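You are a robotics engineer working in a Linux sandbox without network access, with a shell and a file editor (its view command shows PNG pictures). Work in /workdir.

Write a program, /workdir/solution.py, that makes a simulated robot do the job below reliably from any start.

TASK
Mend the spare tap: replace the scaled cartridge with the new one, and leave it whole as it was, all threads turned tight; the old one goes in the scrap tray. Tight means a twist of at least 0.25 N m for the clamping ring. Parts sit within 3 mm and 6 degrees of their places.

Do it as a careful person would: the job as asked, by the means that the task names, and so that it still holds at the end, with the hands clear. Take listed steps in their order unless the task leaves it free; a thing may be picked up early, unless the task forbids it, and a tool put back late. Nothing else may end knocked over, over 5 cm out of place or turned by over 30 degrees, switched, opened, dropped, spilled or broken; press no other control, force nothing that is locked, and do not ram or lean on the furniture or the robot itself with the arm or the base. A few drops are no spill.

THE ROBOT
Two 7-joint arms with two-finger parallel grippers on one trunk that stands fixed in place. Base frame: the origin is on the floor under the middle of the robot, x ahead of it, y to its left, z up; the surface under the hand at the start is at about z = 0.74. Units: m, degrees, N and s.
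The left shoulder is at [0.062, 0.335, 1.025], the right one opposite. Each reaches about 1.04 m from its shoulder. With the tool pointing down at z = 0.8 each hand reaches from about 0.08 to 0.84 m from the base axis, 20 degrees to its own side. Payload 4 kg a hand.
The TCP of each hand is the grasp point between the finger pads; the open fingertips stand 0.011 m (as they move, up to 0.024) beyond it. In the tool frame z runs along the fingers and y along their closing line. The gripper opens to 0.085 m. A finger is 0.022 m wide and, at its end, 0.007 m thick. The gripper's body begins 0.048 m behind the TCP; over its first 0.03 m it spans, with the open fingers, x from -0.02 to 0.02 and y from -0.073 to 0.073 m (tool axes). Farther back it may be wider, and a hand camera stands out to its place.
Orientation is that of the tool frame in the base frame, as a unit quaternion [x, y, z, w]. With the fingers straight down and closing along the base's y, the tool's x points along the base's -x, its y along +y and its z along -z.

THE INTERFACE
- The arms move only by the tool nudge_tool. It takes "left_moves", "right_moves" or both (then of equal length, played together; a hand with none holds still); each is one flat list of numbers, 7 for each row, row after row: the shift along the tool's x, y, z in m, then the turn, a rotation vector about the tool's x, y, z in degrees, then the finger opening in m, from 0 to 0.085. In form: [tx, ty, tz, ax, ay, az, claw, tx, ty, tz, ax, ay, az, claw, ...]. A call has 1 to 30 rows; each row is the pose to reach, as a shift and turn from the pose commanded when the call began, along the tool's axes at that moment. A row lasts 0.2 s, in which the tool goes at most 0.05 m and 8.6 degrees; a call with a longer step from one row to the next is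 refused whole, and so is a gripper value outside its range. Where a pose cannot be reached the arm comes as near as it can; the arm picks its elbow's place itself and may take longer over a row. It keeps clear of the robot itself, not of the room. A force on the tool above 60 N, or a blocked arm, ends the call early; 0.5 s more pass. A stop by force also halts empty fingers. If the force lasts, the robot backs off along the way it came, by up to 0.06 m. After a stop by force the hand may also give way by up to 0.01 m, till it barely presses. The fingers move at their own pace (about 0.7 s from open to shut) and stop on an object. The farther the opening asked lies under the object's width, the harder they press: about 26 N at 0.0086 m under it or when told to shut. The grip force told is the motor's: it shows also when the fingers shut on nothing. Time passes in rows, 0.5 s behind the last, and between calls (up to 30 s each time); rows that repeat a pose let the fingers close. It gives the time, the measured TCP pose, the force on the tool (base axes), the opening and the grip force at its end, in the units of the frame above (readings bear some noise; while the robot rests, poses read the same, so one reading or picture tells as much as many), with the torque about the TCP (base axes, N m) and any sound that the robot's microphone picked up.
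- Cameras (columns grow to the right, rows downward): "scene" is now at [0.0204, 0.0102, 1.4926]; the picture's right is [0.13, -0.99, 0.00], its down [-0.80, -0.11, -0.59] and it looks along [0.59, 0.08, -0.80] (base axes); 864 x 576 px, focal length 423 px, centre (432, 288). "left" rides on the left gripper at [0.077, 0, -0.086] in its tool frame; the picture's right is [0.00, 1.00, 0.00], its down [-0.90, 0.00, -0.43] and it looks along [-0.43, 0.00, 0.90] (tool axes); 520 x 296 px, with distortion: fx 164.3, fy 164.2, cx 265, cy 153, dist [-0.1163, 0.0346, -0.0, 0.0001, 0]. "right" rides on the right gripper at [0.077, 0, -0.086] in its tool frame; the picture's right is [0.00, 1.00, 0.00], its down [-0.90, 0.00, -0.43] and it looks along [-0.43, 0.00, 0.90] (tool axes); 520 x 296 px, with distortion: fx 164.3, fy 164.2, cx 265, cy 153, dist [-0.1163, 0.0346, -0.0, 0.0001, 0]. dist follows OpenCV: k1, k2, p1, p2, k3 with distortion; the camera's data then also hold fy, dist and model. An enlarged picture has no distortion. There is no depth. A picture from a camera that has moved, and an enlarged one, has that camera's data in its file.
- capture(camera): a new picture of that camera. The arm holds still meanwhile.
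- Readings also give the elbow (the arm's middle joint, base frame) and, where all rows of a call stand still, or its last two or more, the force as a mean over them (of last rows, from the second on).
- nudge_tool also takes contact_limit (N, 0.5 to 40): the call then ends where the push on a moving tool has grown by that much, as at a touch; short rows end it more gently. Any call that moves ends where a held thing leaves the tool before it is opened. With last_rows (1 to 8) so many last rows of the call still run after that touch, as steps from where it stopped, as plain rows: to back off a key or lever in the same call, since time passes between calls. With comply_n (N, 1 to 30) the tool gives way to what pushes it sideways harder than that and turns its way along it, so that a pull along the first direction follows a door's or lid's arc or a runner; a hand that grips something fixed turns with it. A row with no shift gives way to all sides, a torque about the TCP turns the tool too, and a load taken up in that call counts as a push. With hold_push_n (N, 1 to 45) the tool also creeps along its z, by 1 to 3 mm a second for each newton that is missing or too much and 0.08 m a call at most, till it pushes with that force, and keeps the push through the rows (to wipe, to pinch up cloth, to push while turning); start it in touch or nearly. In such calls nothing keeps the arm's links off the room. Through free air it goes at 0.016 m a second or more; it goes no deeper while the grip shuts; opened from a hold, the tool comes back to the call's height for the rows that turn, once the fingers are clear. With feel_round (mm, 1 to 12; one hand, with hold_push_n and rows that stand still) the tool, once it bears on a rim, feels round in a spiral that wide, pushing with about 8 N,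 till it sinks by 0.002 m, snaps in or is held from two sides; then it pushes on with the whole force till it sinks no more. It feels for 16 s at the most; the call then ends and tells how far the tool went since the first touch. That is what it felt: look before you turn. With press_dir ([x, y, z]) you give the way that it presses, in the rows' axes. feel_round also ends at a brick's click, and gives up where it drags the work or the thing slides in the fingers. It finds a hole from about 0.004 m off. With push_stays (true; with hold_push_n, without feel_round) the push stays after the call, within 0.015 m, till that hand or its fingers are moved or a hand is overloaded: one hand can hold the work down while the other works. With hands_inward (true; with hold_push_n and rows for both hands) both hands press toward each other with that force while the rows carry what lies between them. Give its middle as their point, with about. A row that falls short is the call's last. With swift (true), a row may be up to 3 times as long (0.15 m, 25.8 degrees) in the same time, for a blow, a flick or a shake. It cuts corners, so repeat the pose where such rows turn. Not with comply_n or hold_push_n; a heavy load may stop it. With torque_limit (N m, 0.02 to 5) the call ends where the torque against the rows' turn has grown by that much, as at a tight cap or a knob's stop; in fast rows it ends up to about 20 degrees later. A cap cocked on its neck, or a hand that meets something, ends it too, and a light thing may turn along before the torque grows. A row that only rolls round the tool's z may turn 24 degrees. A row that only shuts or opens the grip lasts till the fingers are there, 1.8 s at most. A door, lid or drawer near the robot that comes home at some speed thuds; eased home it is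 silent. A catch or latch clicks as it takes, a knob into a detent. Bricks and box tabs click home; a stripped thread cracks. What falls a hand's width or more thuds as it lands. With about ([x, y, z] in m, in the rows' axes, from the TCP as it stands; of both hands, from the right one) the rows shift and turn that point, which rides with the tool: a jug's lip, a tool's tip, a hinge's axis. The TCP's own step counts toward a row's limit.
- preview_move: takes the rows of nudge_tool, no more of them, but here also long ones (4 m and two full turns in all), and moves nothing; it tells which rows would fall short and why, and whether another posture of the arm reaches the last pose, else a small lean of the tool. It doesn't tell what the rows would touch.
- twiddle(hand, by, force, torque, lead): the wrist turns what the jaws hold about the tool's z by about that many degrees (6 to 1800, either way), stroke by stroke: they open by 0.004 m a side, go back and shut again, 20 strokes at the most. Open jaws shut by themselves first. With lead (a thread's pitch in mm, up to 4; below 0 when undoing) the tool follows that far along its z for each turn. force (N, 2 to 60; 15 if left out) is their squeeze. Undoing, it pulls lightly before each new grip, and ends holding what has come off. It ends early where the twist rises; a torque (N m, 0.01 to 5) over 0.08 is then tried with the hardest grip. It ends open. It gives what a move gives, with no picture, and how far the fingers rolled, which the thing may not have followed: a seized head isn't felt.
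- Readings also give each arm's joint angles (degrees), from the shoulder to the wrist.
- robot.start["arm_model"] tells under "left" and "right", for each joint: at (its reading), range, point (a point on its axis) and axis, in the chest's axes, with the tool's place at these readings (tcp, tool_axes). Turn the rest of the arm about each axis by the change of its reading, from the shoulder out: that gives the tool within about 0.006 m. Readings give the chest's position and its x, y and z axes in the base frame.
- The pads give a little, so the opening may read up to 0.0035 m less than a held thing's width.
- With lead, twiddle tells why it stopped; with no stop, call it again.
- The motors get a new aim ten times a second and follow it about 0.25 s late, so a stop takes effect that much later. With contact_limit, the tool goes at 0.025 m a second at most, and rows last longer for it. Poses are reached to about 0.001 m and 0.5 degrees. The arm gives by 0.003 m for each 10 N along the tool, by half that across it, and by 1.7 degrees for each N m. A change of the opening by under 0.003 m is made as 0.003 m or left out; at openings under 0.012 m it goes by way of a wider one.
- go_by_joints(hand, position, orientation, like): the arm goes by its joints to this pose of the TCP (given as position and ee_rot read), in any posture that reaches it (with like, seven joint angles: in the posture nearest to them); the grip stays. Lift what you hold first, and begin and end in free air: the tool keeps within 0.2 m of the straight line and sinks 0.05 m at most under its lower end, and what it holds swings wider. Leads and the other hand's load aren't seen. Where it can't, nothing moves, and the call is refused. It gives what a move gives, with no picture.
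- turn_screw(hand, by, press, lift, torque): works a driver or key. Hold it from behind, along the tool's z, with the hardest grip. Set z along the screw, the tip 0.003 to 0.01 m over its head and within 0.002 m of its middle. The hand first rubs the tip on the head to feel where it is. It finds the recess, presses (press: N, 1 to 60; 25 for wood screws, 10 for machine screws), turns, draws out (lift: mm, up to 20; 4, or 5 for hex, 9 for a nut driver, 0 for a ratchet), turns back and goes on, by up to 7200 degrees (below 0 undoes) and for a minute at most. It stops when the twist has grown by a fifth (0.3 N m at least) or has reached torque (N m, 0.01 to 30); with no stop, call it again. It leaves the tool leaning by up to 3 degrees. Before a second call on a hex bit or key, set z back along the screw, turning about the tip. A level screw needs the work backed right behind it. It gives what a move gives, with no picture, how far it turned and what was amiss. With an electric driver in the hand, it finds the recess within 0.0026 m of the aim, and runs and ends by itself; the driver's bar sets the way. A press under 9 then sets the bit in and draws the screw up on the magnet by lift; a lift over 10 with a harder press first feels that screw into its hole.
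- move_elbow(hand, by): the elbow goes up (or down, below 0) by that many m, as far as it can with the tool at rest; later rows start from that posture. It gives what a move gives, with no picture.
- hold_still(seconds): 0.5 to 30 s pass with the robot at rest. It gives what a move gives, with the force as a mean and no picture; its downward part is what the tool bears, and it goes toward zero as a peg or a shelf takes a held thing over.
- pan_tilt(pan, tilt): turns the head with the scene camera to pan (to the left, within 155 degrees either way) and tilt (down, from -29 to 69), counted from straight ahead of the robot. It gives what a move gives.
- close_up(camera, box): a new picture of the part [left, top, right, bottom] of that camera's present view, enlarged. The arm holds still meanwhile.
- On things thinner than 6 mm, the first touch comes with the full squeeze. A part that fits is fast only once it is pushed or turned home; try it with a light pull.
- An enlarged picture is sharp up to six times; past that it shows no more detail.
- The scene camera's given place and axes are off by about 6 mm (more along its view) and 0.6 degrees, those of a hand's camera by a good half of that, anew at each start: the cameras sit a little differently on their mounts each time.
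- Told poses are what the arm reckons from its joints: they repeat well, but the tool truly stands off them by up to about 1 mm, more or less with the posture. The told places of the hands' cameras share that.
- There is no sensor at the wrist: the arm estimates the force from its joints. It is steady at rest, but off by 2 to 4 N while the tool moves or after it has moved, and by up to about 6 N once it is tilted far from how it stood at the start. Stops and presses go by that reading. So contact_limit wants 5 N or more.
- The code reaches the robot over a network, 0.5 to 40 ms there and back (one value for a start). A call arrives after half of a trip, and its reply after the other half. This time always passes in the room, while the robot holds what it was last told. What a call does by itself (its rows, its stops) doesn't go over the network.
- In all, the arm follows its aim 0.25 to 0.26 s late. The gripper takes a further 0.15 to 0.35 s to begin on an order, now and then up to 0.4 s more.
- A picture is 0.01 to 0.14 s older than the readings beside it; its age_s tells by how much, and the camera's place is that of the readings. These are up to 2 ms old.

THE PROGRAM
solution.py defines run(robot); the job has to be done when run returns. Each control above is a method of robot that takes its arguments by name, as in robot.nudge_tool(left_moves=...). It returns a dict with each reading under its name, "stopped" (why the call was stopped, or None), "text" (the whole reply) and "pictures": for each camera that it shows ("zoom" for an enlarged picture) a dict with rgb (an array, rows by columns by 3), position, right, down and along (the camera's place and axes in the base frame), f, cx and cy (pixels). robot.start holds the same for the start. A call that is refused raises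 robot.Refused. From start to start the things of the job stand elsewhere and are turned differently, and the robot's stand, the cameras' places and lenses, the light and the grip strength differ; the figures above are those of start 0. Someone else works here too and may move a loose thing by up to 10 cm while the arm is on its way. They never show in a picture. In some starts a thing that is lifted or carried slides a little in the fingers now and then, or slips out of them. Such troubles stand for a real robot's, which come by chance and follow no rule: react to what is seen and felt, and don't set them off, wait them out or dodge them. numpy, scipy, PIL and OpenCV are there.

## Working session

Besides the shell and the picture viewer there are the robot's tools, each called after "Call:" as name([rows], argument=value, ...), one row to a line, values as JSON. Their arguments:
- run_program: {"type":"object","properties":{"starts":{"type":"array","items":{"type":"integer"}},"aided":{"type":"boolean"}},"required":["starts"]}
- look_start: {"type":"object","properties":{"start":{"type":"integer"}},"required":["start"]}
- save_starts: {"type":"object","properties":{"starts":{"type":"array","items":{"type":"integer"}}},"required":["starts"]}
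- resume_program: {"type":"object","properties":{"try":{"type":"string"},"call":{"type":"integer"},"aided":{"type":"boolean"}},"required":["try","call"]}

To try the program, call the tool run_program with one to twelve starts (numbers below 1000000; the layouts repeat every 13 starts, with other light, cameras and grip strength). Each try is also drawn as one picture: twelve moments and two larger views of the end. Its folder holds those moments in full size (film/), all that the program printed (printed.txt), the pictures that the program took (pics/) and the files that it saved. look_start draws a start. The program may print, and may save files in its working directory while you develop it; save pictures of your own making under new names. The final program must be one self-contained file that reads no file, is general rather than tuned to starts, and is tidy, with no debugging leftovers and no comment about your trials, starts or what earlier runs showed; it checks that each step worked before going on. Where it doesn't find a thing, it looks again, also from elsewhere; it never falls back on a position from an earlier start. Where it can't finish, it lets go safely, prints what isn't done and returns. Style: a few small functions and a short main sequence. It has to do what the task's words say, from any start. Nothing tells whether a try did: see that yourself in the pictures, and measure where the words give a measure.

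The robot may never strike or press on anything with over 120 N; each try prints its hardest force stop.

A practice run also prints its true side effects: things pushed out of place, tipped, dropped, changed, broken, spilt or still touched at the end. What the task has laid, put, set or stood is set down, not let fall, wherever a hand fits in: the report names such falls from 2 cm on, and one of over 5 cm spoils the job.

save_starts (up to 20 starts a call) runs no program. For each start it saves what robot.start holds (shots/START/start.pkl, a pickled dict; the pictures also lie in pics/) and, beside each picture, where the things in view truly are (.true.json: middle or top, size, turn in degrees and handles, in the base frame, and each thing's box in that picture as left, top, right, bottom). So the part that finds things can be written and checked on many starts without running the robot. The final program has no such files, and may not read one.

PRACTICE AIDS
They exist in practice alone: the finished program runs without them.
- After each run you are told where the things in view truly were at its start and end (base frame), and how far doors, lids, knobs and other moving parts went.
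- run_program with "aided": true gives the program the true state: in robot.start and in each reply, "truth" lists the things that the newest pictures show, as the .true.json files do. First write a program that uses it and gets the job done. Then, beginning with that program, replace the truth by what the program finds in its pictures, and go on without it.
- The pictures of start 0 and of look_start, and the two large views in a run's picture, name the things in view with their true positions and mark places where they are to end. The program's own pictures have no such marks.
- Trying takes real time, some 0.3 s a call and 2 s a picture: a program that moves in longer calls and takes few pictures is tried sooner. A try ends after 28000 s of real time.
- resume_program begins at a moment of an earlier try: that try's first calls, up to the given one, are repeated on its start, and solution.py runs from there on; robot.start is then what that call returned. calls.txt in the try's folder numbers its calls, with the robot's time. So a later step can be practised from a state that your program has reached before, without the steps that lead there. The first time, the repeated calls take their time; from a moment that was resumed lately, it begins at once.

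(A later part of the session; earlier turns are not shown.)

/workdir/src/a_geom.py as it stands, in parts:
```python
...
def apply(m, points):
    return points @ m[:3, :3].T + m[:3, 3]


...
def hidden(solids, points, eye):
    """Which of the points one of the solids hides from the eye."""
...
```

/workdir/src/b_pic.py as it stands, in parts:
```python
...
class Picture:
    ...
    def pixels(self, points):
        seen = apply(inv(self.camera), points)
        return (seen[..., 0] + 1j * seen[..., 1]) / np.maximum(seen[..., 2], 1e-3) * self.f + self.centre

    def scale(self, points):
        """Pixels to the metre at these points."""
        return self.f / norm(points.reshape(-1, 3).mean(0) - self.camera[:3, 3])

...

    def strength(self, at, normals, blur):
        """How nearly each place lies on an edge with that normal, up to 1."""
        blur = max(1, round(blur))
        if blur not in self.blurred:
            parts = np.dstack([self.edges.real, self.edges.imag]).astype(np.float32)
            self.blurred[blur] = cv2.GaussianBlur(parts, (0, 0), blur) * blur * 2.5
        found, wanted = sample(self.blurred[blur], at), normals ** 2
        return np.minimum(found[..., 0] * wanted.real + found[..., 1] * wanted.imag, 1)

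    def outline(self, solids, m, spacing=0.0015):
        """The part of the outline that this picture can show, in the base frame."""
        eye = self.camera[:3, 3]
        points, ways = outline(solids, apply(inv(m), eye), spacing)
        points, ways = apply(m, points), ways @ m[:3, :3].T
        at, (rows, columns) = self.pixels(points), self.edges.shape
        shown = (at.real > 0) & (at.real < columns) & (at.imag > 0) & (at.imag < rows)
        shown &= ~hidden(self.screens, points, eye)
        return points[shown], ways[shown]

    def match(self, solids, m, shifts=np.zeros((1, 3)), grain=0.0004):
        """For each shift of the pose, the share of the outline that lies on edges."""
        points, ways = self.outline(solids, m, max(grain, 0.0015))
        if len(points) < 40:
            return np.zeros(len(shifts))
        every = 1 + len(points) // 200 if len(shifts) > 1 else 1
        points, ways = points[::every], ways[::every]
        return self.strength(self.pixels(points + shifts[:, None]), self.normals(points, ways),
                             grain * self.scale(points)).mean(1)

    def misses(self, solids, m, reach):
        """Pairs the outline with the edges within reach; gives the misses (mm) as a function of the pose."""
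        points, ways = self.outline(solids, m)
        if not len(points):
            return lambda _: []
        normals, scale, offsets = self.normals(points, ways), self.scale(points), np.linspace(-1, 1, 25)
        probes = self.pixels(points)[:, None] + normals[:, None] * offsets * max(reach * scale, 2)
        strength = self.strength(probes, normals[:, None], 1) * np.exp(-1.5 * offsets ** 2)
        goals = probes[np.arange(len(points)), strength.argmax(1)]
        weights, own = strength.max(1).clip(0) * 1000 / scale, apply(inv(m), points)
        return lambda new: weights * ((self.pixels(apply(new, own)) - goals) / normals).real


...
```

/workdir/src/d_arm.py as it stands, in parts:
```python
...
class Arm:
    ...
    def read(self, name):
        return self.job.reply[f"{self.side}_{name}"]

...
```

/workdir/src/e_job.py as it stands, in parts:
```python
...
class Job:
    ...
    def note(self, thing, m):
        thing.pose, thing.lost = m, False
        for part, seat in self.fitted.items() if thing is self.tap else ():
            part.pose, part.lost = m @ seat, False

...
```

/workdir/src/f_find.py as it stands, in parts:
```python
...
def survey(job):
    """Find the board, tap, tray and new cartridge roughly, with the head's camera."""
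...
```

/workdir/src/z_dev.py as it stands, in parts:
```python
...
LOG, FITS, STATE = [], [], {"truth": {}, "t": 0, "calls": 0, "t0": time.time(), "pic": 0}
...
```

```bash
cd /workdir; cat src/f_find.py src/g_handle.py
```

```text
# ------------------------------------------------------------------ finding things

SEEN = 0.33


def judge(job, picture, thing, guesses, radius, spread, grain=0.0015, frame=None):
    """(match, pose) of a thing in a picture; no match if the colour there is not the thing's."""
    screens = picture.screens
    picture.screens = screens + [s for t in job.others(thing) if t is not job.tray
                                 and not (thing is job.tap and t in job.fitted) for s in moved(t.pose, t.solids)]
    match, m = fit(picture, job.shape(thing), guesses, radius, spread, grain, frame)
    inside = apply(m, thing.skin[::5] * 0.85 + thing.middle * 0.15)
    share = picture.colour(thing.colour, inside).mean()
    log_fit(job, picture, thing, match, m, share)  #dev
    picture.screens = screens
    return (match if share > 0.25 else 0), m


def around(thing, margin):
    points = apply(thing.pose, thing.skin[::9])
    return np.concatenate([points + shift for shift in grid((-margin, margin), (-margin, margin))])


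def look_at(job, arm, thing):
    """A picture of a thing; of the tap, its top and the block behind it."""
    if thing is job.tap:
        return arm.look(apply(thing.pose, grid((-0.04, 0.04), (-0.04, 0.04)).repeat(2, 0) + [(0, 0, 0.09), (0, 0, 0.17)] * 4))
    return arm.look(around(thing, 0.012))


def confirm(job, picture, thing, radius=0.012):
    """Measure a thing near where it is thought to be."""
    guesses, fixture = [thing.pose], thing in (job.tap, job.tray)
    if not fixture and not job.on_axis(thing):
        guesses = [thing.rested(thing.pose, floor) for floor in job.floors(thing.place(), 0.02)]
    match, m = judge(job, picture, thing, guesses, radius, FLAT)
    if not fixture:
        better, n = judge(job, picture, thing, [m, thing.pose], 0.003, UNEVEN)
        match, m = (better, n) if better > match + 0.08 else (match, m)
    if match < SEEN:
        thing.lost = True
        raise Mishap(f"the {thing.name} is not where it was")
    job.note(thing, m)


def arm_for(job, place):
    return job.arm if job.arm.strain(job.arm.over(place)) < np.inf else job.arms[int(place[1] < 0)]


def camera_over(job, arm, place, height):
    """Bring a hand's camera over a place, or as near to that as the arm reaches."""
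    goal = arm.over(np.array([*place[:2], height])) @ pose((-arm.mount[0, 3], 0, 0))
    away = goal[:3, 3] + (0, 0, 0.31) - arm.shoulder
    limit = np.sqrt(0.72 ** 2 - away[2] ** 2)
    goal[:2, 3] -= away[:2] * max(0, 1 - limit / norm(away[:2]))
    travel(job, arm, goal)


def guesses_near(job, picture, thing, centre):
    """Ways in which the thing might lie round the centre, where the picture shows anything like it."""
    attitudes, guesses = list(thing.attitudes()), []
    for cell in centre + grid(*[np.arange(-0.09, 0.1, 0.06)] * 2):
        patch = cell + grid(*[np.linspace(-0.04, 0.04, 30)] * 2) + (0, 0, 0.015)
        if picture.colour(thing.colour, patch).mean() > 0.01:
            guesses += [pose((*cell[:2], floor)) @ m for floor in job.floors(cell, 0.03, thing) for m in attitudes]
    return guesses


def guesses_on_tap(job, part):
    """Ways in which the part might have fallen back on the tap."""
    tilts = [UPRIGHT] + [(15 * np.cos(a), 15 * np.sin(a), 0) for a in np.arange(6) * np.pi / 3]
    return [job.tap.pose @ pose((0, 0, part.seat + height), tilt=tilt)
            for height in np.arange(0, 0.04, 0.006) for tilt in tilts]


def search(job, thing):
    """Look for a thing from above, first where it was last and then all over the bench."""
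    last = thing.place() if thing.pose is not None else job.board.place()
    tiles = apply(job.board.pose, grid(np.arange(-0.4, 0.41, 0.2), np.arange(-0.3, 0.11, 0.2)))
    for centre in [last, *sorted(tiles, key=lambda t: norm(t - last))]:
        centre = np.array([*centre[:2], job.table])
        arm = arm_for(job, centre + (0, 0, 0.1))
        camera_over(job, arm, centre, job.table + 0.23)
        picture = arm.look(centre + grid((-0.15, 0.15), (-0.15, 0.15)) + (0, 0, 0.02))
        found = [(0, None)]
        if guesses := guesses_near(job, picture, thing, centre):
            found.append(judge(job, picture, thing, guesses, 0.03, FLAT, 0.003))
        if thing.seat and gap(pose(centre), job.tap.pose) < 0.08:
            found.append(judge(job, picture, thing, guesses_on_tap(job, thing), 0.006, UNEVEN))
        match, m = max(found, key=lambda f: f[0])
        if match > SEEN and identify(job, thing, m):
            return
    raise Stuck(f"the {thing.name} was not found")


def identify(job, thing, m):
    """Check a find from close by, and tell which way a standing cartridge's lug points."""
    thing.pose = m
    if thing in (job.tap, job.tray):
        job.note(thing, m)
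        return True
    arm = arm_for(job, thing.place())
    camera_over(job, arm, thing.place(), thing.place()[2] + 0.09)
    picture = look_at(job, arm, thing)
    try:
        confirm(job, picture, thing)
    except Mishap:
        return False
    if thing.faces == 4 and tilt_of(thing.pose) < 45:
        _, m = judge(job, picture, thing, [thing.pose @ pose(heading=h) for h in range(0, 90, 10)], 0.0015, FLAT)
        lug = grid((0.019, 0.0195), (-0.001, 0, 0.001)) + (0, 0, 0.036)
        thing.pose = max((m @ pose(heading=h) for h in range(0, 360, 90)),
                         key=lambda n: picture.colour(thing.colour, apply(n, lug)).mean())
        log_lug(job, picture, thing, m, lug)  #dev
    return True


def biggest_patch(picture, colour, height):
    """Where the biggest patch of a colour lies on a level plane: its outline's points, or None."""
    xs, ys = np.arange(0.2, 1.0, 0.003), np.arange(-0.7, 0.7, 0.003)
    mask = picture.colour(colour, (grid(xs, ys) + (0, 0, height)).reshape(len(xs), len(ys), 3)) > 0.5
    patches = cv2.findContours(mask.astype(np.uint8), cv2.RETR_EXTERNAL, cv2.CHAIN_APPROX_NONE)[0]
    if patches:
        columns, rows = max(patches, key=cv2.contourArea)[:, 0].T
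        return np.transpose([xs[rows], ys[columns]]).astype(np.float32)


def find_board(job):
    for pan in (None, 0, 25, -25):
        if pan is not None:
            job.reply = job.robot.pan_tilt(pan=pan, tilt=50)
        shot = job.robot.capture(camera="scene")["pictures"]["scene"]
        patch = biggest_patch(Picture(shot), "red", job.table + 0.008)
        if patch is not None:
            middle, sides, angle = cv2.minAreaRect(patch)
            if abs(max(sides) - 0.53) < 0.08:
                heading = (angle + 90 * (sides[1] > sides[0])) % 180 - 180
                job.note(job.board, pose((*middle, job.table), heading))
                return shot
    raise Stuck("the work board was not found")


def survey(job):
    """Find the board, tap, tray and new cartridge roughly, with the head's camera."""
    for arm in job.arms:
        rest(job, arm)
    shot = find_board(job)
    region = apply(job.board.pose, grid((-0.3, 0.3), (-0.28, 0.2)))
    at = Picture(shot).pixels(np.concatenate([region, region + (0, 0, 0.1)]))
    picture = Picture(job.close_up("scene", np.transpose([at.real, at.imag]), shot))
    for thing, turn in ((job.tap, 360), (job.tray, 180)):
        guesses = [job.board.pose @ pose((x, 0, 0.008), h) for x in (-0.13, 0.13) for h in range(0, turn, 15)]
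        match, m = judge(job, picture, thing, guesses, 0.13, FLAT, 0.004)
        if match > 0.2:
            job.note(thing, m)
    patch = biggest_patch(picture, "blue", job.table + 0.025)
    if patch is not None:
        job.new.pose = pose((*patch.mean(0), job.table))
    job.arm = job.arms[int(job.board.pose[1, 3] < 0)]
    if job.tap.lost:
        search(job, job.tap)
    job.arm = job.arms[int(job.tap.pose[1, 3] < 0)]


def calibrate(job):
    """Feel how high the tap is, and see it from both sides to learn how the hand's camera sits."""
    arm, tap, rough = job.arm, job.tap, job.tap.pose
    top, turns = 0.170, [(180, 0.05), (0, 0.05), (0, 0.01)]

    def above(turn, height):
        return arm.over(apply(tap.pose, np.array([0, 0, top + height])), heading_of(tap.pose) + turn + 90 - 90 * arm.sign)

    if tap.lost:
        search(job, tap)
    arm.opening = 0.0
    travel(job, arm, above(0, 0.06))
    confirm(job, look_at(job, arm, tap), tap, 0.04)
    arm.move(above(0, 0.04))
    if not arm.feel(above(0, 0.005)):
        raise Mishap("the tap's top was not felt")
    rise = arm.pose[2, 3] - fingertips(0) - top - tap.pose[2, 3]
    log(f"rise {rise:.4f} tcp z {arm.pose[2, 3]:.4f}")  #dev
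    job.table += rise
    job.note(tap, up(rise) @ tap.pose)
    arm.opening, pictures = WIDE, []
    arm.move(above(0, 0.05))
    for turn, height in turns:
        arm.roll(wrap(arm.wrist + heading_of(arm.pose) - heading_of(above(turn, height))) - arm.wrist)
        arm.move(above(turn, height))
        pictures.append(look_at(job, arm, tap))

    def error(x):
        return changed(np.eye(4), x[:6] * (2, 2, 3, 0.3, 0.3, 0.3))

    def poses(x):
        return [p.camera @ inv(error(x)) @ inv(p.camera) @ changed(tap.pose, x[6:] @ np.diag(FLAT)[FLAT > 0]) for p in pictures]

    x = adjust(pictures, job.shape(tap), poses, 9, 0.007)
    matches = [p.match(job.shape(tap), m)[0] for p, m in zip(pictures, poses(x))]
    log(f"calibration {x[:6] * (2, 2, 3, 0.3, 0.3, 0.3)} {np.array(matches)}")  #dev
    for p, m in zip(pictures, poses(x)): log_fit(job, p, tap, p.match(job.shape(tap), m)[0], m, 1)  #dev
    if min(matches) < SEEN:
        raise Mishap("the tap was not seen well")
    arm.mount_error = arm.mount_error @ error(x)
    job.note(tap, changed(tap.pose, x[6:] @ np.diag(FLAT)[FLAT > 0]))
    shift = tap.pose[:3, 3] - rough[:3, 3]
    for thing in (job.board, job.tray, job.new):
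        if thing.pose is not None and norm(shift) < 0.03:
            thing.pose = pose(shift) @ thing.pose


# ------------------------------------------------------------------ picking up and setting down

def grips(part, leans):
    """Ways to hold the part as it lies: (the hand's pose in the part's frame, width, lean)."""
    lying = 45 < tilt_of(part.pose) < 135
    for lean in leans:
        height, width = (0.018, 0.035) if part.faces == 4 and (lying or lean) else part.waist
        room = width / 2 if lying else min(height, 0.010)
        bite = min(0.012, (room - 0.0015 - 0.011 * abs(np.sin(np.radians(lean)))) / np.cos(np.radians(lean)))
        centre, first = apply(part.pose, np.array([0, 0, height])), heading_of(part.pose, 2 if lying else 0)
        for heading in first + np.arange(0, 360, 180 if lying else 360 / part.faces):
            hand = pose(centre, heading) @ pose(tilt=(0, lean, 0)) @ FLIP @ up(bite - fingertips(width))
            yield inv(part.pose) @ hand, width, lean


def cost(obstacles, arm, hand, width):
    """How awkward a pose of the hand is; infinite if it is out of reach or touches something."""
    points = apply(hand, hand_shape(round(width + 0.02, 3))[1])
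    room = min(clearance(obstacles, points + (0, 0, rise)) for rise in (0, 0.02, 0.04))
    if room < 0.005 or arm.strain(up(0.04) @ hand) == np.inf:
        return np.inf
    return arm.strain(hand) + 5000 * max(0, 0.02 - room)


def best_grip(job, arms, part, options, goal=None):
    """The handiest (arm, grip, width) for these options, or None."""
    obstacles, ranked = job.obstacles(part), []
    for arm, (grip, width, lean) in itertools.product(arms, list(options)):
        price = cost(obstacles, arm, part.pose @ grip, width) + 5 * abs(lean) + 400 * (arm is not job.arm)
        ranked.append((price + (0 if goal is None else arm.strain(goal @ grip)), arm, grip, width))
    price, *choice = min(ranked, key=lambda r: r[0], default=(np.inf,))
    return choice if price < np.inf else None


def pick(job, part, arm, grip, width):
    """Look once more from just above, then go down and close on the part."""
    thing = job.tap if part in job.fitted else part
    if arm.opening != round(width + 0.02, 3):
        arm.opening = round(width + 0.02, 3)
    for _ in range(3):
        travel(job, arm, up(0.04) @ part.pose @ grip)
        before = part.pose
        confirm(job, look_at(job, arm, thing), thing)
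        if gap(before, part.pose) < 0.006:
            break
    arm.move(up(0.025) @ part.pose @ grip)
    if arm.feel(part.pose @ grip, 8) and arm.pose[2, 3] > (part.pose @ grip)[2, 3] + 0.003:
        thing.lost = True
        raise Mishap(f"the fingers met something above the {part.name}")
    arm.grip(0)
    if abs(arm.read("width") - width) > 0.004:
        thing.lost = True
        arm.grip(width + 0.02)
        raise Mishap(f"the fingers missed the {part.name}")
    hold = inv(arm.pose) @ part.pose
    arm.part, arm.held_width = part, arm.read("width")
    arm.hold = pose((0, -(hold @ grip)[1, 3], 0)) @ hold


def free_spot(job, arm, attitudes):
    """A pose for the held part on the table before the board, clear of everything else."""
    part, obstacles, ranked = arm.part, job.obstacles(arm.part), []
    for spot in apply(job.board.pose, grid(np.arange(-0.27, 0.28, 0.03), (-0.2, -0.25))):
        for attitude in attitudes:
            m = part.rested(pose(spot) @ attitude, job.table)
            price = job.arm.strain(job.arm.over(spot + (0, 0, 0.12))) + 1000 * (gap(m, job.tap.pose) + 0.3 * gap(m, part.pose))
            ranked.append((price + arm.strain(m @ inv(arm.hold)), m))
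    for price, m in sorted(ranked, key=lambda r: r[0]):
        if price < np.inf and clearance(obstacles, apply(m, part.skin)) > 0.045 \
                and cost(obstacles, arm, m @ inv(arm.hold), arm.held_width) < np.inf:
            return m
    raise Stuck(f"there is no free place for the {part.name}")


def set_down(job, arm, goal):
    part, hand = arm.part, goal @ inv(arm.hold)
    travel(job, arm, up(0.025) @ hand)
    arm.move(up(0.015) @ hand)
    arm.feel(up(-0.004) @ hand)
    log(f"set down {part.name} high {arm.pose[2, 3] - hand[2, 3]:.4f}")  #dev
    arm.grip(arm.held_width + 0.02)
    part.pose = up(goal[2, 3] - part.pose[2, 3]) @ part.pose


def park(job, arm, turn=np.eye(4)):
    """Set the held part down on a free spot, after turning it over as told."""
    attitude = turn @ arm.part.pose
    attitude[:3, 3] = 0
    nearest = min(((pose(heading=h) @ pose(tilt=tilt)) for tilt in arm.part.rests for h in range(0, 360, 2)),
                  key=lambda m: angle_between(m, attitude))
    headings = range(0, 360, 30) if arm.part.faces > 2 else (0, 180)
    set_down(job, arm, free_spot(job, arm, [pose(heading=h) @ nearest for h in headings]))


def turn_up(job, part):
    """Give a fallen part a quarter turn toward upright. Tells whether a hand could get at it."""
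    options = [(g, w, 0) for g, w, _ in grips(part, [30]) if tilt_of(part.pose) > 135 or g[2, 0] > 0]
    choice = best_grip(job, job.arms, part, options)
    if choice:
        pick(job, part, *choice)
        arm = choice[0]
        park(job, arm, pose(tilt=90 * arm.pose[:3, 1]))
        part.lost = True
    return bool(choice)


def lay_ready(job, part, goal=None):
    """Bring the part to stand where the working hand can take it from above; gives that grip."""
    for _ in range(6):
        for arm in job.arms:
            if arm.part:
                park(job, arm)
        for thing in (job.tap, part):
            if thing.lost:
                search(job, thing)
        if tilt_of(part.pose) < 45:
            if choice := best_grip(job, [job.arm], part, grips(part, [0]), goal):
                return choice
        elif turn_up(job, part):
            continue
        choice = best_grip(job, job.arms, part, grips(part, [0, 20, -20, 35, -35]))
        if not choice:
            break
        pick(job, part, *choice)
    raise Stuck(f"no hand can get at the {part.name}")
```

```bash
cd /workdir; cat src/h_steps.py src/z_dev.py dev/build.py dev/vis.py dev/t4.py
```

```text
# ------------------------------------------------------------------ the steps

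PITCH, THREAD = 0.0015, 1110


def take_off(job, part):
    """Pull a part off the tap and stand it on the table."""
    arm = job.arm
    if not arm.part:
        if part.lost and part not in job.fitted:
            search(job, part)
        if not job.on_axis(part):
            return
        pick(job, part, *lay_ready(job, part))
    if part in job.fitted:
        del job.fitted[part]
        arm.move(up(0.02) @ arm.pose, 0.006)
    park(job, arm)


def stroke_start(job, wrist):
    """Open the fingers, roll back to that wrist angle and take the ring again, on the tap's axis."""
    arm, ring = job.arm, job.ring
    arm.grip(ring.waist[1] + 0.014)
    arm.roll(wrist - arm.wrist)
    confirm(job, look_at(job, arm, job.tap), job.tap)
    goal = arm.over(ring.pose[:3, 3] + (0, 0, fingertips(ring.waist[1]) + 0.002), heading_of(arm.pose))
    for _ in range(3):
        if norm(arm.pose[:3, 3] - goal[:3, 3]) > 0.0007:
            arm.move(goal)
    arm.grip(0)
    if abs(arm.read("width") - ring.waist[1]) > 0.003:
        raise Mishap("the fingers missed the ring")


def turn_ring(job, angle, **options):
    """Roll the hand with the ring. Gives how far it went and whether something stopped it."""
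    arm, ring = job.arm, job.ring
    start = heading_of(arm.pose)
    stopped = arm.roll(angle, **options)
    turned = (start - heading_of(arm.pose) + 15 * np.sign(angle)) % (360 * np.sign(angle)) - 15 * np.sign(angle)
    height = np.clip(job.fitted[ring][2, 3] - turned / 360 * PITCH, ring.seat, ring.seat + THREAD / 360 * PITCH)
    job.fitted[ring] = up(height)
    log(f"turned {turned:.0f} stopped {stopped} ring z {height - ring.seat:.4f}")  #dev
    return turned, stopped


def unscrew(job, ring):
    arm, undone = job.arm, 0
    pick(job, ring, *lay_ready(job, ring))
    arm.part = None
    while undone < 2.5 * THREAD:
        arm.move(up(0.0015) @ arm.pose)
        undone -= turn_ring(job, -160 * 1 - arm.wrist)[0]
        if undone > THREAD + 20:
            arm.part, arm.hold = ring, inv(arm.pose) @ job.tap.pose @ job.fitted[ring]
            if not arm.feel(up(0.008) @ arm.pose):
                del job.fitted[ring]
                return
        stroke_start(job, 160)
    raise Stuck("the clamping ring does not come off")


def scrap(job, part):
    """Set the old cartridge down in the tray."""
    tray = job.tray
    if tray.lost:
        search(job, tray)
    if not job.arm.part:
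        pick(job, part, *lay_ready(job, part))
    arm = job.arm
    job.fitted.pop(part, None)
    for _ in range(3):
        goals = [tray.pose @ pose(spot + (0, 0, 0.004)) for spot in grid(*[np.arange(-0.02, 0.021, 0.005)] * 2)]
        goals = [pose(m[:3, 3], heading_of(part.pose)) for m in goals]
        goal = min(goals, key=lambda m: gap(m, tray.pose) + min(arm.strain(up(0.04) @ m @ inv(arm.hold)), 1000) // 1000)
        travel(job, arm, up(0.04) @ goal @ inv(arm.hold))
        before = tray.pose
        confirm(job, look_at(job, arm, tray), tray, 0.024)
        if gap(before, tray.pose) < 0.004:
            break
    set_down(job, arm, goal)


def sight(job, arm):
    """With a part over the tap, measure how it sits in the hand and where the tap is."""
    part, picture = arm.part, look_at(job, arm, job.tap)
    pads = arm.pose @ up(0.012)
    guesses = [changed(part.pose, np.array([0, 0, z, 0, tilt, 0]), pads) for z in (0, 4, 8) for tilt in (0, 10, -10)]
    match, m = judge(job, picture, part, guesses, 0.003, IN_HAND, frame=pads)
    log_hold(arm, m)  #dev
    if match > SEEN:
        part.pose, arm.hold = m, inv(arm.pose) @ m
    confirm(job, picture, job.tap)
    return match > SEEN


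def put_on(job, part, proud):
    """Lower a part onto the tap till it rests, at most so far above its seat; it stays in the hand."""
    arm, tap = job.arm, job.tap

    def hand(height):
        heading = heading_of(part.pose if part.faces == 12 else tap.pose)
        return pose(apply(tap.pose, np.array([0, 0, part.seat + height])), heading) @ inv(arm.hold)

    def too_high():
        log(f"put_on {part.name} high {arm.pose[2, 3] - hand(0)[2, 3]:.4f} off {arm.pose[:2, 3] - hand(0)[:2, 3]}")  #dev
        return arm.pose[2, 3] - hand(0)[2, 3] > proud

    if tap.lost:
        search(job, tap)
    if not arm.part:
        pick(job, part, *lay_ready(job, part, None if part.faces == 12 else tap.pose))
    travel(job, arm, hand(part.entry + 0.014))
    if not sight(job, arm) or tilt_of(arm.hold @ FLIP) > 6:
        park(job, arm)
        part.lost = True
        raise Mishap(f"the {part.name} sat askew in the hand")
    arm.line_up(hand(part.entry + 0.003))
    arm.feel(hand(-0.003))
    if too_high():
        arm.stay(2, hold_push_n=10, feel_round=3)
    if too_high():
        park(job, arm)
        part.lost = True
        raise Mishap(f"the {part.name} did not go on")


def leave_on(job, part, height=0.0):
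    job.arm.grip(job.arm.held_width + 0.02)
    job.fitted[part] = up(part.seat + height)
    job.note(job.tap, job.tap.pose)


def insert(job, part):
    put_on(job, part, 0.004)
    leave_on(job, part)


def press_on(job, part):
    """Put a push-fit part on and press it till it snaps home."""
    put_on(job, part, 0.006)
    for force in (24, 30, 36):
        job.arm.stay(5, hold_push_n=force)
        if "snap" in job.reply["text"]:
            return leave_on(job, part)
    job.arm.move(up(0.03) @ job.arm.pose, 0.006)
    park(job, job.arm)
    raise Mishap(f"the {part.name} did not snap home")


def screw_on(job, ring):
    arm, done = job.arm, 0
    if ring not in job.fitted:
        put_on(job, ring, 0.0085)
        leave_on(job, ring, THREAD / 360 * PITCH)
    while done < 2 * THREAD:
        stroke_start(job, -160)
        arm.move(up(-0.0025) @ arm.pose)
        fast = np.clip(THREAD - 120 - done, 0, 320)
        for angle, step in ((fast, 20), (320 - fast, 6)):
            if angle > 1:
                turned, stopped = turn_ring(job, angle, step=step, torque_limit=0.3)
                done += turned
                if stopped and tighten(arm):
                    log(f"tight after {done:.0f}")  #dev
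                    arm.grip(ring.waist[1] + 0.02)
                    job.fitted[ring] = up(ring.seat)
                    return
    raise Stuck("the clamping ring did not get tight")


def tighten(arm):
    """Turn on by single degrees. Tells whether the ring holds a twist well above the one asked for."""
    for _ in range(7):
        arm.roll(1)
        if arm.read("wrist_torque")[2] > 0.7:
            return True
    return False


def inspect(job):
    arm = job.arm
    travel(job, arm, arm.over(apply(job.tap.pose, np.array([0, 0, 0.22])), heading_of(arm.pose)))
    confirm(job, look_at(job, arm, job.tap), job.tap)


def attempt(job, step, *parts):
    for _ in range(6):
        try:
            return step(job, *parts)
        except Mishap as mishap:
            print(f"Trying again: {mishap}.")
            log_mishap(job, mishap)  #dev
    raise Stuck("it went wrong too often")


def run(robot):
    robot = Spy(robot)  #dev
    job = Job(robot)
    steps = [(survey,), (calibrate,), (lay_ready, job.new),
             (take_off, job.lever), (take_off, job.shroud), (unscrew, job.ring), (take_off, job.ring),
             (scrap, job.old), (insert, job.new), (screw_on, job.ring),
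             (press_on, job.shroud), (press_on, job.lever), (inspect,)]
    try:
        for step in steps:
            log_step(job, step)  #dev
            attempt(job, *step)
        print("The tap is mended.")
    except Stuck as reason:
        print(f"Not done: {reason}.")
    if job.busy:
        rest(job, job.busy)
    log_end(job)  #dev


# ---- development logging
import time, pickle, traceback
np.set_printoptions(precision=4, suppress=True, linewidth=170)
LOG, FITS, STATE = [], [], {"truth": {}, "t": 0, "calls": 0, "t0": time.time(), "pic": 0}
NAMES = {"lever": "mixer lever", "shroud": "domed shroud", "tap": "spare tap"}
def log(text, loud=False):
    line = f"{STATE['calls']:4d} {STATE['t']:6.1f} {text}"
    with open("log.txt", "a") as f: f.write(line + "\n")
    if loud: print(line)
class Spy:
    def __init__(s, robot): s._r = robot
    def __getattr__(s, name):
        a = getattr(s._r, name)
        if name in ("start", "Refused"): return a
        def call(**kw):
            r = a(**kw); STATE["calls"] += 1; STATE["t"] = r.get("time", STATE["t"])
            if "pictures" in r and r["pictures"]:
                STATE["pic"] = STATE["calls"] + 1
                STATE["truth"] = {t["name"]: t for t in r.get("truth", [])}
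            return r
        return call
def log_move(arm, goal, options):
    r = arm.job.reply; m = arm.pose
    extra = [l[:100] for l in r["text"].split("\n") if not l.startswith(("left_", "right_", "chest", "head", "time")) and "joints allow" not in l]
    err = (m[:3, 3] - goal[:3, 3]) * 1000 if goal[2, 3] > 0.1 else ""
    log(f"   {arm.side[0]} p={m[:3, 3]} h={heading_of(m):.1f} tilt={180 - tilt_of(m):.1f} err={err if isinstance(err, str) else err.round(1)} F={arm.read('wrist_force')} Tz={arm.read('wrist_torque')[2]} w={arm.read('width')} wr={arm.wrist:.0f} {options or ''} {extra or ''}")
def log_fit(job, picture, thing, match, m, share):
    t = STATE["truth"].get(NAMES.get(thing.name, thing.name)); text = ""
    if t and "centre" in t:
        solids = thing.solids
        pts = apply(m, np.concatenate([s.corners for s in solids])); mid = (pts.min(0) + pts.max(0)) / 2
        if thing.name == "tap": mid = apply(m, np.array([0.033, 0, 0.064]))
        text = f"TRUE {t['centre']} yaw {t.get('yaw')} tilt {t.get('tilt')} err={((mid - t['centre']) * 1000).round(1)}"
    log(f"FIT {len(FITS)} {thing.name} match={match:.2f} col={share:.2f} p={m[:3, 3]} h={heading_of(m):.1f} tilt={tilt_of(m):.1f} {text}")
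    pts, _ = picture.outline(job.shape(thing), m)
    FITS.append(dict(name=thing.name, match=match, pose=m, camera=picture.camera, call=STATE["pic"], px=picture.pixels(pts).astype(np.complex64), truth=t,
                     fitted={p.name: s for p, s in job.fitted.items()}, hands=[(a.pose, a.read("width"), a.part and a.part.name) for a in job.arms]))
    with open("fits.pkl", "wb") as f: pickle.dump(FITS, f)
def log_lug(job, picture, thing, m, lug):
    log(f"LUG {[round(float(picture.colour(thing.colour, apply(m @ pose(heading=h), lug)).mean()), 2) for h in range(0, 360, 90)]} heading {heading_of(thing.pose):.1f} TRUE {STATE['truth'].get(thing.name, {}).get('yaw')}-90")
def log_hold(arm, m):
    d = inv(arm.pose) @ m @ inv(arm.hold); new = inv(arm.pose) @ m
    log(f"HOLD {arm.part.name} shift {((new[:3, 3] - arm.hold[:3, 3]) * 1000).round(1)} turn {Rotation.from_matrix(d[:3, :3]).as_rotvec(degrees=True).round(1)} now {(new[:3, 3] * 1000).round(1)}")
def log_step(job, step):
    log(f"STEP {step[0].__name__} {step[1].name if len(step) > 1 else ''} real {time.time() - STATE['t0']:.0f}")
def log_mishap(job, mishap):
    log(f"MISHAP {mishap}", True)
def log_end(job):
    log(f"END real {time.time() - STATE['t0']:.0f}", True)
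import sys, re, glob
final = "final" in sys.argv
files = sorted(glob.glob("/workdir/src/[a-y]_*.py")) + ([] if final else ["/workdir/src/z_dev.py"])
s = "".join(open(f).read() for f in files)
if final: s = "".join(l for l in s.splitlines(True) if not l.rstrip().endswith("#dev"))
open("/workdir/solution.py", "w").write(s)
compile(s, "solution.py", "exec"); print(len(s.splitlines()), "lines")
import sys, json, glob, os
import numpy as np, cv2
np.set_printoptions(precision=4, suppress=True, linewidth=170)
def lib(*names):
    g = {}
    src = "".join(open(f"/workdir/src/{n}.py").read() for n in names)
    exec(compile(src, "lib", "exec"), g)
    return g
def load(path):
    if not os.path.exists(path): path = glob.glob(path)[0]
    d = json.load(open(path[:-4] + ".json"))
    d["rgb"] = cv2.imread(path)[..., ::-1].copy()
    return d
def draw(g, pic, items, scale=2, edges=False, gain=1.3):
    im = cv2.resize(np.clip(pic.rgb[..., ::-1] * gain, 0, 255).astype(np.uint8), None, fx=scale, fy=scale, interpolation=cv2.INTER_CUBIC)
    if edges:
        e = cv2.resize(np.abs(pic.edges).astype(np.float32), None, fx=scale, fy=scale, interpolation=cv2.INTER_NEAREST)[..., None] * 0.8
        im = (im * (1 - e) + np.array([255, 0, 255]) * e).astype(np.uint8)
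    for solids, m in items:
        pts, _ = pic.outline(solids, m)
        for z in (pic.pixels(pts) + 0.5 + 0.5j) * scale - 0.5 - 0.5j:
            cv2.circle(im, (int(z.real * 16), int(z.imag * 16)), 16, (0, 255, 0), -1, cv2.LINE_AA, 4)
    return im
def sheet(ims, cols, out="/tmp/m.png"):
    h, w = max(i.shape[0] for i in ims), max(i.shape[1] for i in ims)
    ims = [cv2.copyMakeBorder(i, 0, h - i.shape[0], 0, w - i.shape[1], 0) for i in ims]
    while len(ims) % cols: ims.append(np.zeros_like(ims[0]))
    cv2.imwrite(out, np.vstack([np.hstack(ims[i:i + cols]) for i in range(0, len(ims), cols)]))
from vis import *
import time, pickle
os.chdir("/tmp")
g = {}; exec(open("/workdir/solution.py").read(), g); globals().update({k: v for k, v in g.items() if not k.startswith("__")})
g["rest"] = lambda *a: None
ims = []
for i in range(13):
    st = pickle.load(open(f"/workdir/shots/{i}/start.pkl", "rb"))
    tr = {t["name"]: t for t in json.load(open(f"/workdir/shots/{i}/pics/000_scene.true.json"))["things"]}
    class R:
        start = st
        def capture(s, camera): return st
        def close_up(s, camera, box): return {"pictures": {"zoom": st["pictures"]["scene"]}}
    t = time.time(); job = Job(R()); n = len(FITS); survey(job)
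    e = lambda th, p: None if th.pose is None else ((th.pose[:2, 3] - np.array(p[:2])) * 1000).round()
    T = np.array(tr["domed shroud"]["centre"])
    print(i, "board", e(job.board, T + (0.02, -0.025, 0)), round(heading_of(job.board.pose)), "tap", e(job.tap, T), round(heading_of(job.tap.pose)), "tray", e(job.tray, T + (-0.035, 0.17, 0)), "new", e(job.new, tr["new cartridge"]["centre"]), [round(f["match"], 2) for f in FITS[n:]], job.arm.side, round(time.time() - t, 1))
```

```bash
cd /workdir; python3 - <<'E'
import re
p='src/b_pic.py'; s=open(p).read()
s=s.replace('''        """The part of the outline that this picture can show, in the base frame."""''','''        """The part of the outline that this picture shows, and the share of it that nothing screens."""''')
s=s.replace('''        shown &= ~hidden(self.screens, points, eye)
        return points[shown], ways[shown]
''','''        clear = shown & ~hidden(self.screens, points, eye)
        return points[clear], ways[clear], clear.sum() / max(shown.sum(), 1)
''')
s=s.replace('''        points, ways = self.outline(solids, m, max(grain, 0.0015))
''','''        points, ways, share = self.outline(solids, m, max(grain, 0.0015))
''')
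s=s.replace('''                             grain * self.scale(points)).mean(1)
''','''                             grain * self.scale(points)).mean(1) * min(1, share / 0.6)
''')
s=s.replace('''        points, ways = self.outline(solids, m)
        if not len(points):''','''        points, ways, _ = self.outline(solids, m)
        if not len(points):''')
open(p,'w').write(s)
p='src/z_dev.py'; s=open(p).read()
s=s.replace("pts, _ = picture.outline","pts, *_ = picture.outline")
open(p,'w').write(s)
p='dev/vis.py'; s=open(p).read()
s=s.replace("pts, _ = pic.outline","pts, *_ = pic.outline")
open(p,'w').write(s)
p='dev/t4.py'; s=open(p).read()
s=s.replace("        def close_up","        def pan_tilt(s, **k): return st\n        def close_up").replace("n = len(FITS); survey(job)","n = len(FITS)\n    try: survey(job)\n    except Exception as x: print(i, x); continue")
open(p,'w').write(s)
E
python3 dev/build.py; cd dev; export OMP_NUM_THREADS=1; python3 t4.py
```

```text
1184 lines
0 board [-10.   3.] -90 tap [-7.  3.] -90 tray [-6. 15.] new [2. 2.] [np.float64(0.45), np.float64(0.43)] left 3.9
1 board [-17.   4.] -90 tap [-14.   3.] -90 tray [-12.  12.] new [-2.  2.] [np.float64(0.51), np.float64(0.41)] left 3.8
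2 board [-2. -7.] -89 tap [-2. -4.] -90 tray [-0. -1.] new [  5. -12.] [np.float64(0.42), np.float64(0.4)] right 3.7
3 board [-22.   7.] -90 tap [-20.   7.] -90 tray [-19.  13.] new [-13.   5.] [np.float64(0.5), np.float64(0.35)] right 3.6
4 board [ 2. -1.] -90 tap [ 4. -2.] -90 tray [ 5. 11.] new [12. -1.] [np.float64(0.49), np.float64(0.47)] left 3.1
5 board [-12.   4.] -90 tap [-8.  2.] -90 tray [-7.  9.] new [-1.  3.] [np.float64(0.48), np.float64(0.41)] left 3.1
6 board [-3. -7.] -90 tap [-1. -5.] -89 tray [-2. -6.] new [  5. -10.] [np.float64(0.49), np.float64(0.4)] right 3.2
7 board [-10.  -6.] -90 tap [-8. -4.] -90 tray [-10.   3.] new [-2. -6.] [np.float64(0.46), np.float64(0.37)] left 3.6
8 board [-1. -3.] -90 tap [ 1. -3.] -91 tray [ 4. -2.] new [ 7. -3.] [np.float64(0.52), np.float64(0.42)] left 3.8
9 board [2. 9.] -90 tap [5. 8.] -90 tray [6. 7.] new [9. 9.] [np.float64(0.48), np.float64(0.48)] left 4.3
10 the work board was not found
11 the work board was not found
12 board [13.  4.] -90 tap [16.  6.] -90 tray [  37. -157.] new [20.  6.] [np.float64(0.44), np.float64(0.64)] right 3.8
```

View /workdir/shots/10/pics/000_scene.png

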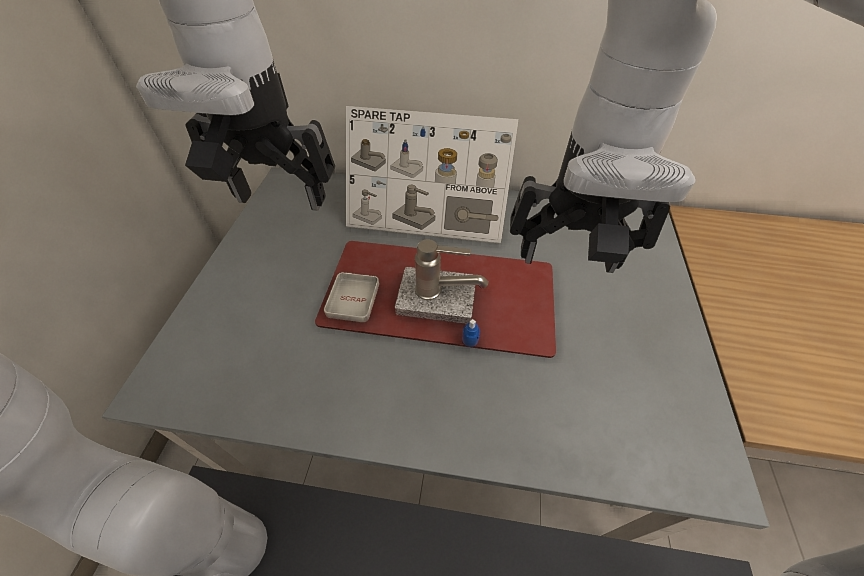

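```bash
cd /workdir; python3 - <<'E'
p='src/b_pic.py'; s=open(p).read()
s=s.replace('''    def strength(self, at, normals, blur):''','''    def blank(self, points):
        """Rub out the edges where these points are seen."""
        at, mask = self.pixels(points), np.zeros(self.edges.shape, np.uint8)
        cv2.fillConvexPoly(mask, cv2.convexHull(np.transpose([at.real, at.imag]).astype(np.int32)), 1)
        self.edges[cv2.dilate(mask, np.ones((5, 5))) > 0] = 0
        self.blurred = {}

    def strength(self, at, normals, blur):''')
open(p,'w').write(s)
p='src/f_find.py'; s=open(p).read()
s=s.replace('''    patches = cv2.findContours(mask.astype(np.uint8), cv2.RETR_EXTERNAL, cv2.CHAIN_APPROX_NONE)[0]
''','''    mask = cv2.morphologyEx(mask.astype(np.uint8), cv2.MORPH_OPEN, np.ones((3, 3)))
    mask = cv2.morphologyEx(mask, cv2.MORPH_CLOSE, np.ones((25, 25)))
    patches = cv2.findContours(mask, cv2.RETR_EXTERNAL, cv2.CHAIN_APPROX_NONE)[0]
''')
s=s.replace('''        if match > 0.2:
            job.note(thing, m)
''','''        if match > 0.2:
            job.note(thing, m)
            picture.blank(apply(m, thing.skin))
''')
open(p,'w').write(s)
E
python3 dev/build.py; cd dev; export OMP_NUM_THREADS=1; python3 t4.py
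```

```text
1194 lines
0 board [-8.  3.] -90 tap [-7.  3.] -90 tray [-6. 15.] new [4. 2.] [np.float64(0.45), np.float64(0.43)] left 3.2
1 board [-17.   4.] -90 tap [-14.   3.] -90 tray [-12.  12.] new [-1.  2.] [np.float64(0.51), np.float64(0.41)] left 3.2
2 board [-1. -6.] -90 tap [-2. -4.] -90 tray [-0.  1.] new [  4. -12.] [np.float64(0.42), np.float64(0.39)] right 3.2
3 board [-22.   7.] -90 tap [-20.   7.] -90 tray [-19.  13.] new [-15.   6.] [np.float64(0.5), np.float64(0.35)] right 3.3
4 board [ 1. -1.] -90 tap [ 4. -2.] -90 tray [ 5. 11.] new [13. -1.] [np.float64(0.49), np.float64(0.47)] left 3.2
5 board [-12.   3.] -90 tap [-8.  2.] -90 tray [-7.  9.] new [-2.  4.] [np.float64(0.48), np.float64(0.41)] left 3.0
6 board [-3. -8.] -89 tap [-1. -5.] -89 tray [-2. -6.] new [  4. -10.] [np.float64(0.49), np.float64(0.4)] right 3.2
7 board [-10.  -5.] -89 tap [-8. -5.] -90 tray [-10.   3.] new [-3. -6.] [np.float64(0.46), np.float64(0.37)] left 3.3
8 board [-1. -3.] -90 tap [ 1. -3.] -91 tray [ 4. -2.] new [ 5. -3.] [np.float64(0.52), np.float64(0.42)] left 3.3
9 board [2. 9.] -90 tap [5. 8.] -90 tray [6. 7.] new [8. 9.] [np.float64(0.48), np.float64(0.48)] left 3.5
10 board [-7.  1.] -90 tap [-5.  1.] -90 tray [-5. 11.] new [-1.  1.] [np.float64(0.51), np.float64(0.46)] left 3.5
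11 board [-14. -10.] -90 tap [-12.  -9.] -90 tray [-10.   1.] new [ -8. -11.] [np.float64(0.5), np.float64(0.39)] left 3.2
12 board [13.  4.] -90 tap [16.  6.] -90 tray [18. 11.] new [20.  6.] [np.float64(0.44), np.float64(0.37)] right 3.2
```

Call:
run_program(starts=[0], aided=true)

```text
start 0: the program ran to its end; ended at 710 s after 522 calls; force stops 0; side effects: none; picture: runs/017_start0/film.png
truly, at the start (base frame, m): new cartridge middle [0.471, -0.118, 0.757], turned 95.0 degrees; domed shroud middle [0.643, 0.06, 0.878], turned 0.0 degrees; mixer lever middle [0.643, 0.027, 0.905], turned 0.0 degrees; tap scrap top [0.608, 0.23, 0.752], turned -90.0 degrees
truly, at the end (base frame, m): new cartridge middle [0.644, 0.059, 0.875], turned -4.0 degrees; domed shroud middle [0.643, 0.061, 0.878], turned 4.0 degrees; mixer lever middle [0.461, 0.03, 0.753], turned -1.0 degrees; scaled cartridge middle [0.609, 0.229, 0.787], turned 20.0 degrees; tap scrap top [0.608, 0.231, 0.752], turned -90.0 degrees; scrap tray middle [0.608, 0.231, 0.76], turned -90.0 degrees
Trying again: the scrap tray is not where it was.
 127  200.6 MISHAP the scrap tray is not where it was
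Trying again: the scrap tray is not where it was.
 135  214.2 MISHAP the scrap tray is not where it was
Trying again: the shroud did not snap home.
 428  535.2 MISHAP the shroud did not snap home
Trying again: the lever sat askew in the hand.
 465  582.1 MISHAP the lever sat askew in the hand
Trying again: the lever is not where it was.
 475  607.4 MISHAP the lever is not where it was
Trying again: the lever is not where it was.
 485  632.6 MISHAP the lever is not where it was
Trying again: the lever is not where it was.
 497  657.1 MISHAP the lever is not where it was
Trying again: the lever is not where it was.
 507  681.1 MISHAP the lever is not where it was
Trying again: the lever is not where it was.
 517  703.2 MISHAP the lever is not where it was
Not done: it went wrong too often.
 522  710.1 END real 1303
```

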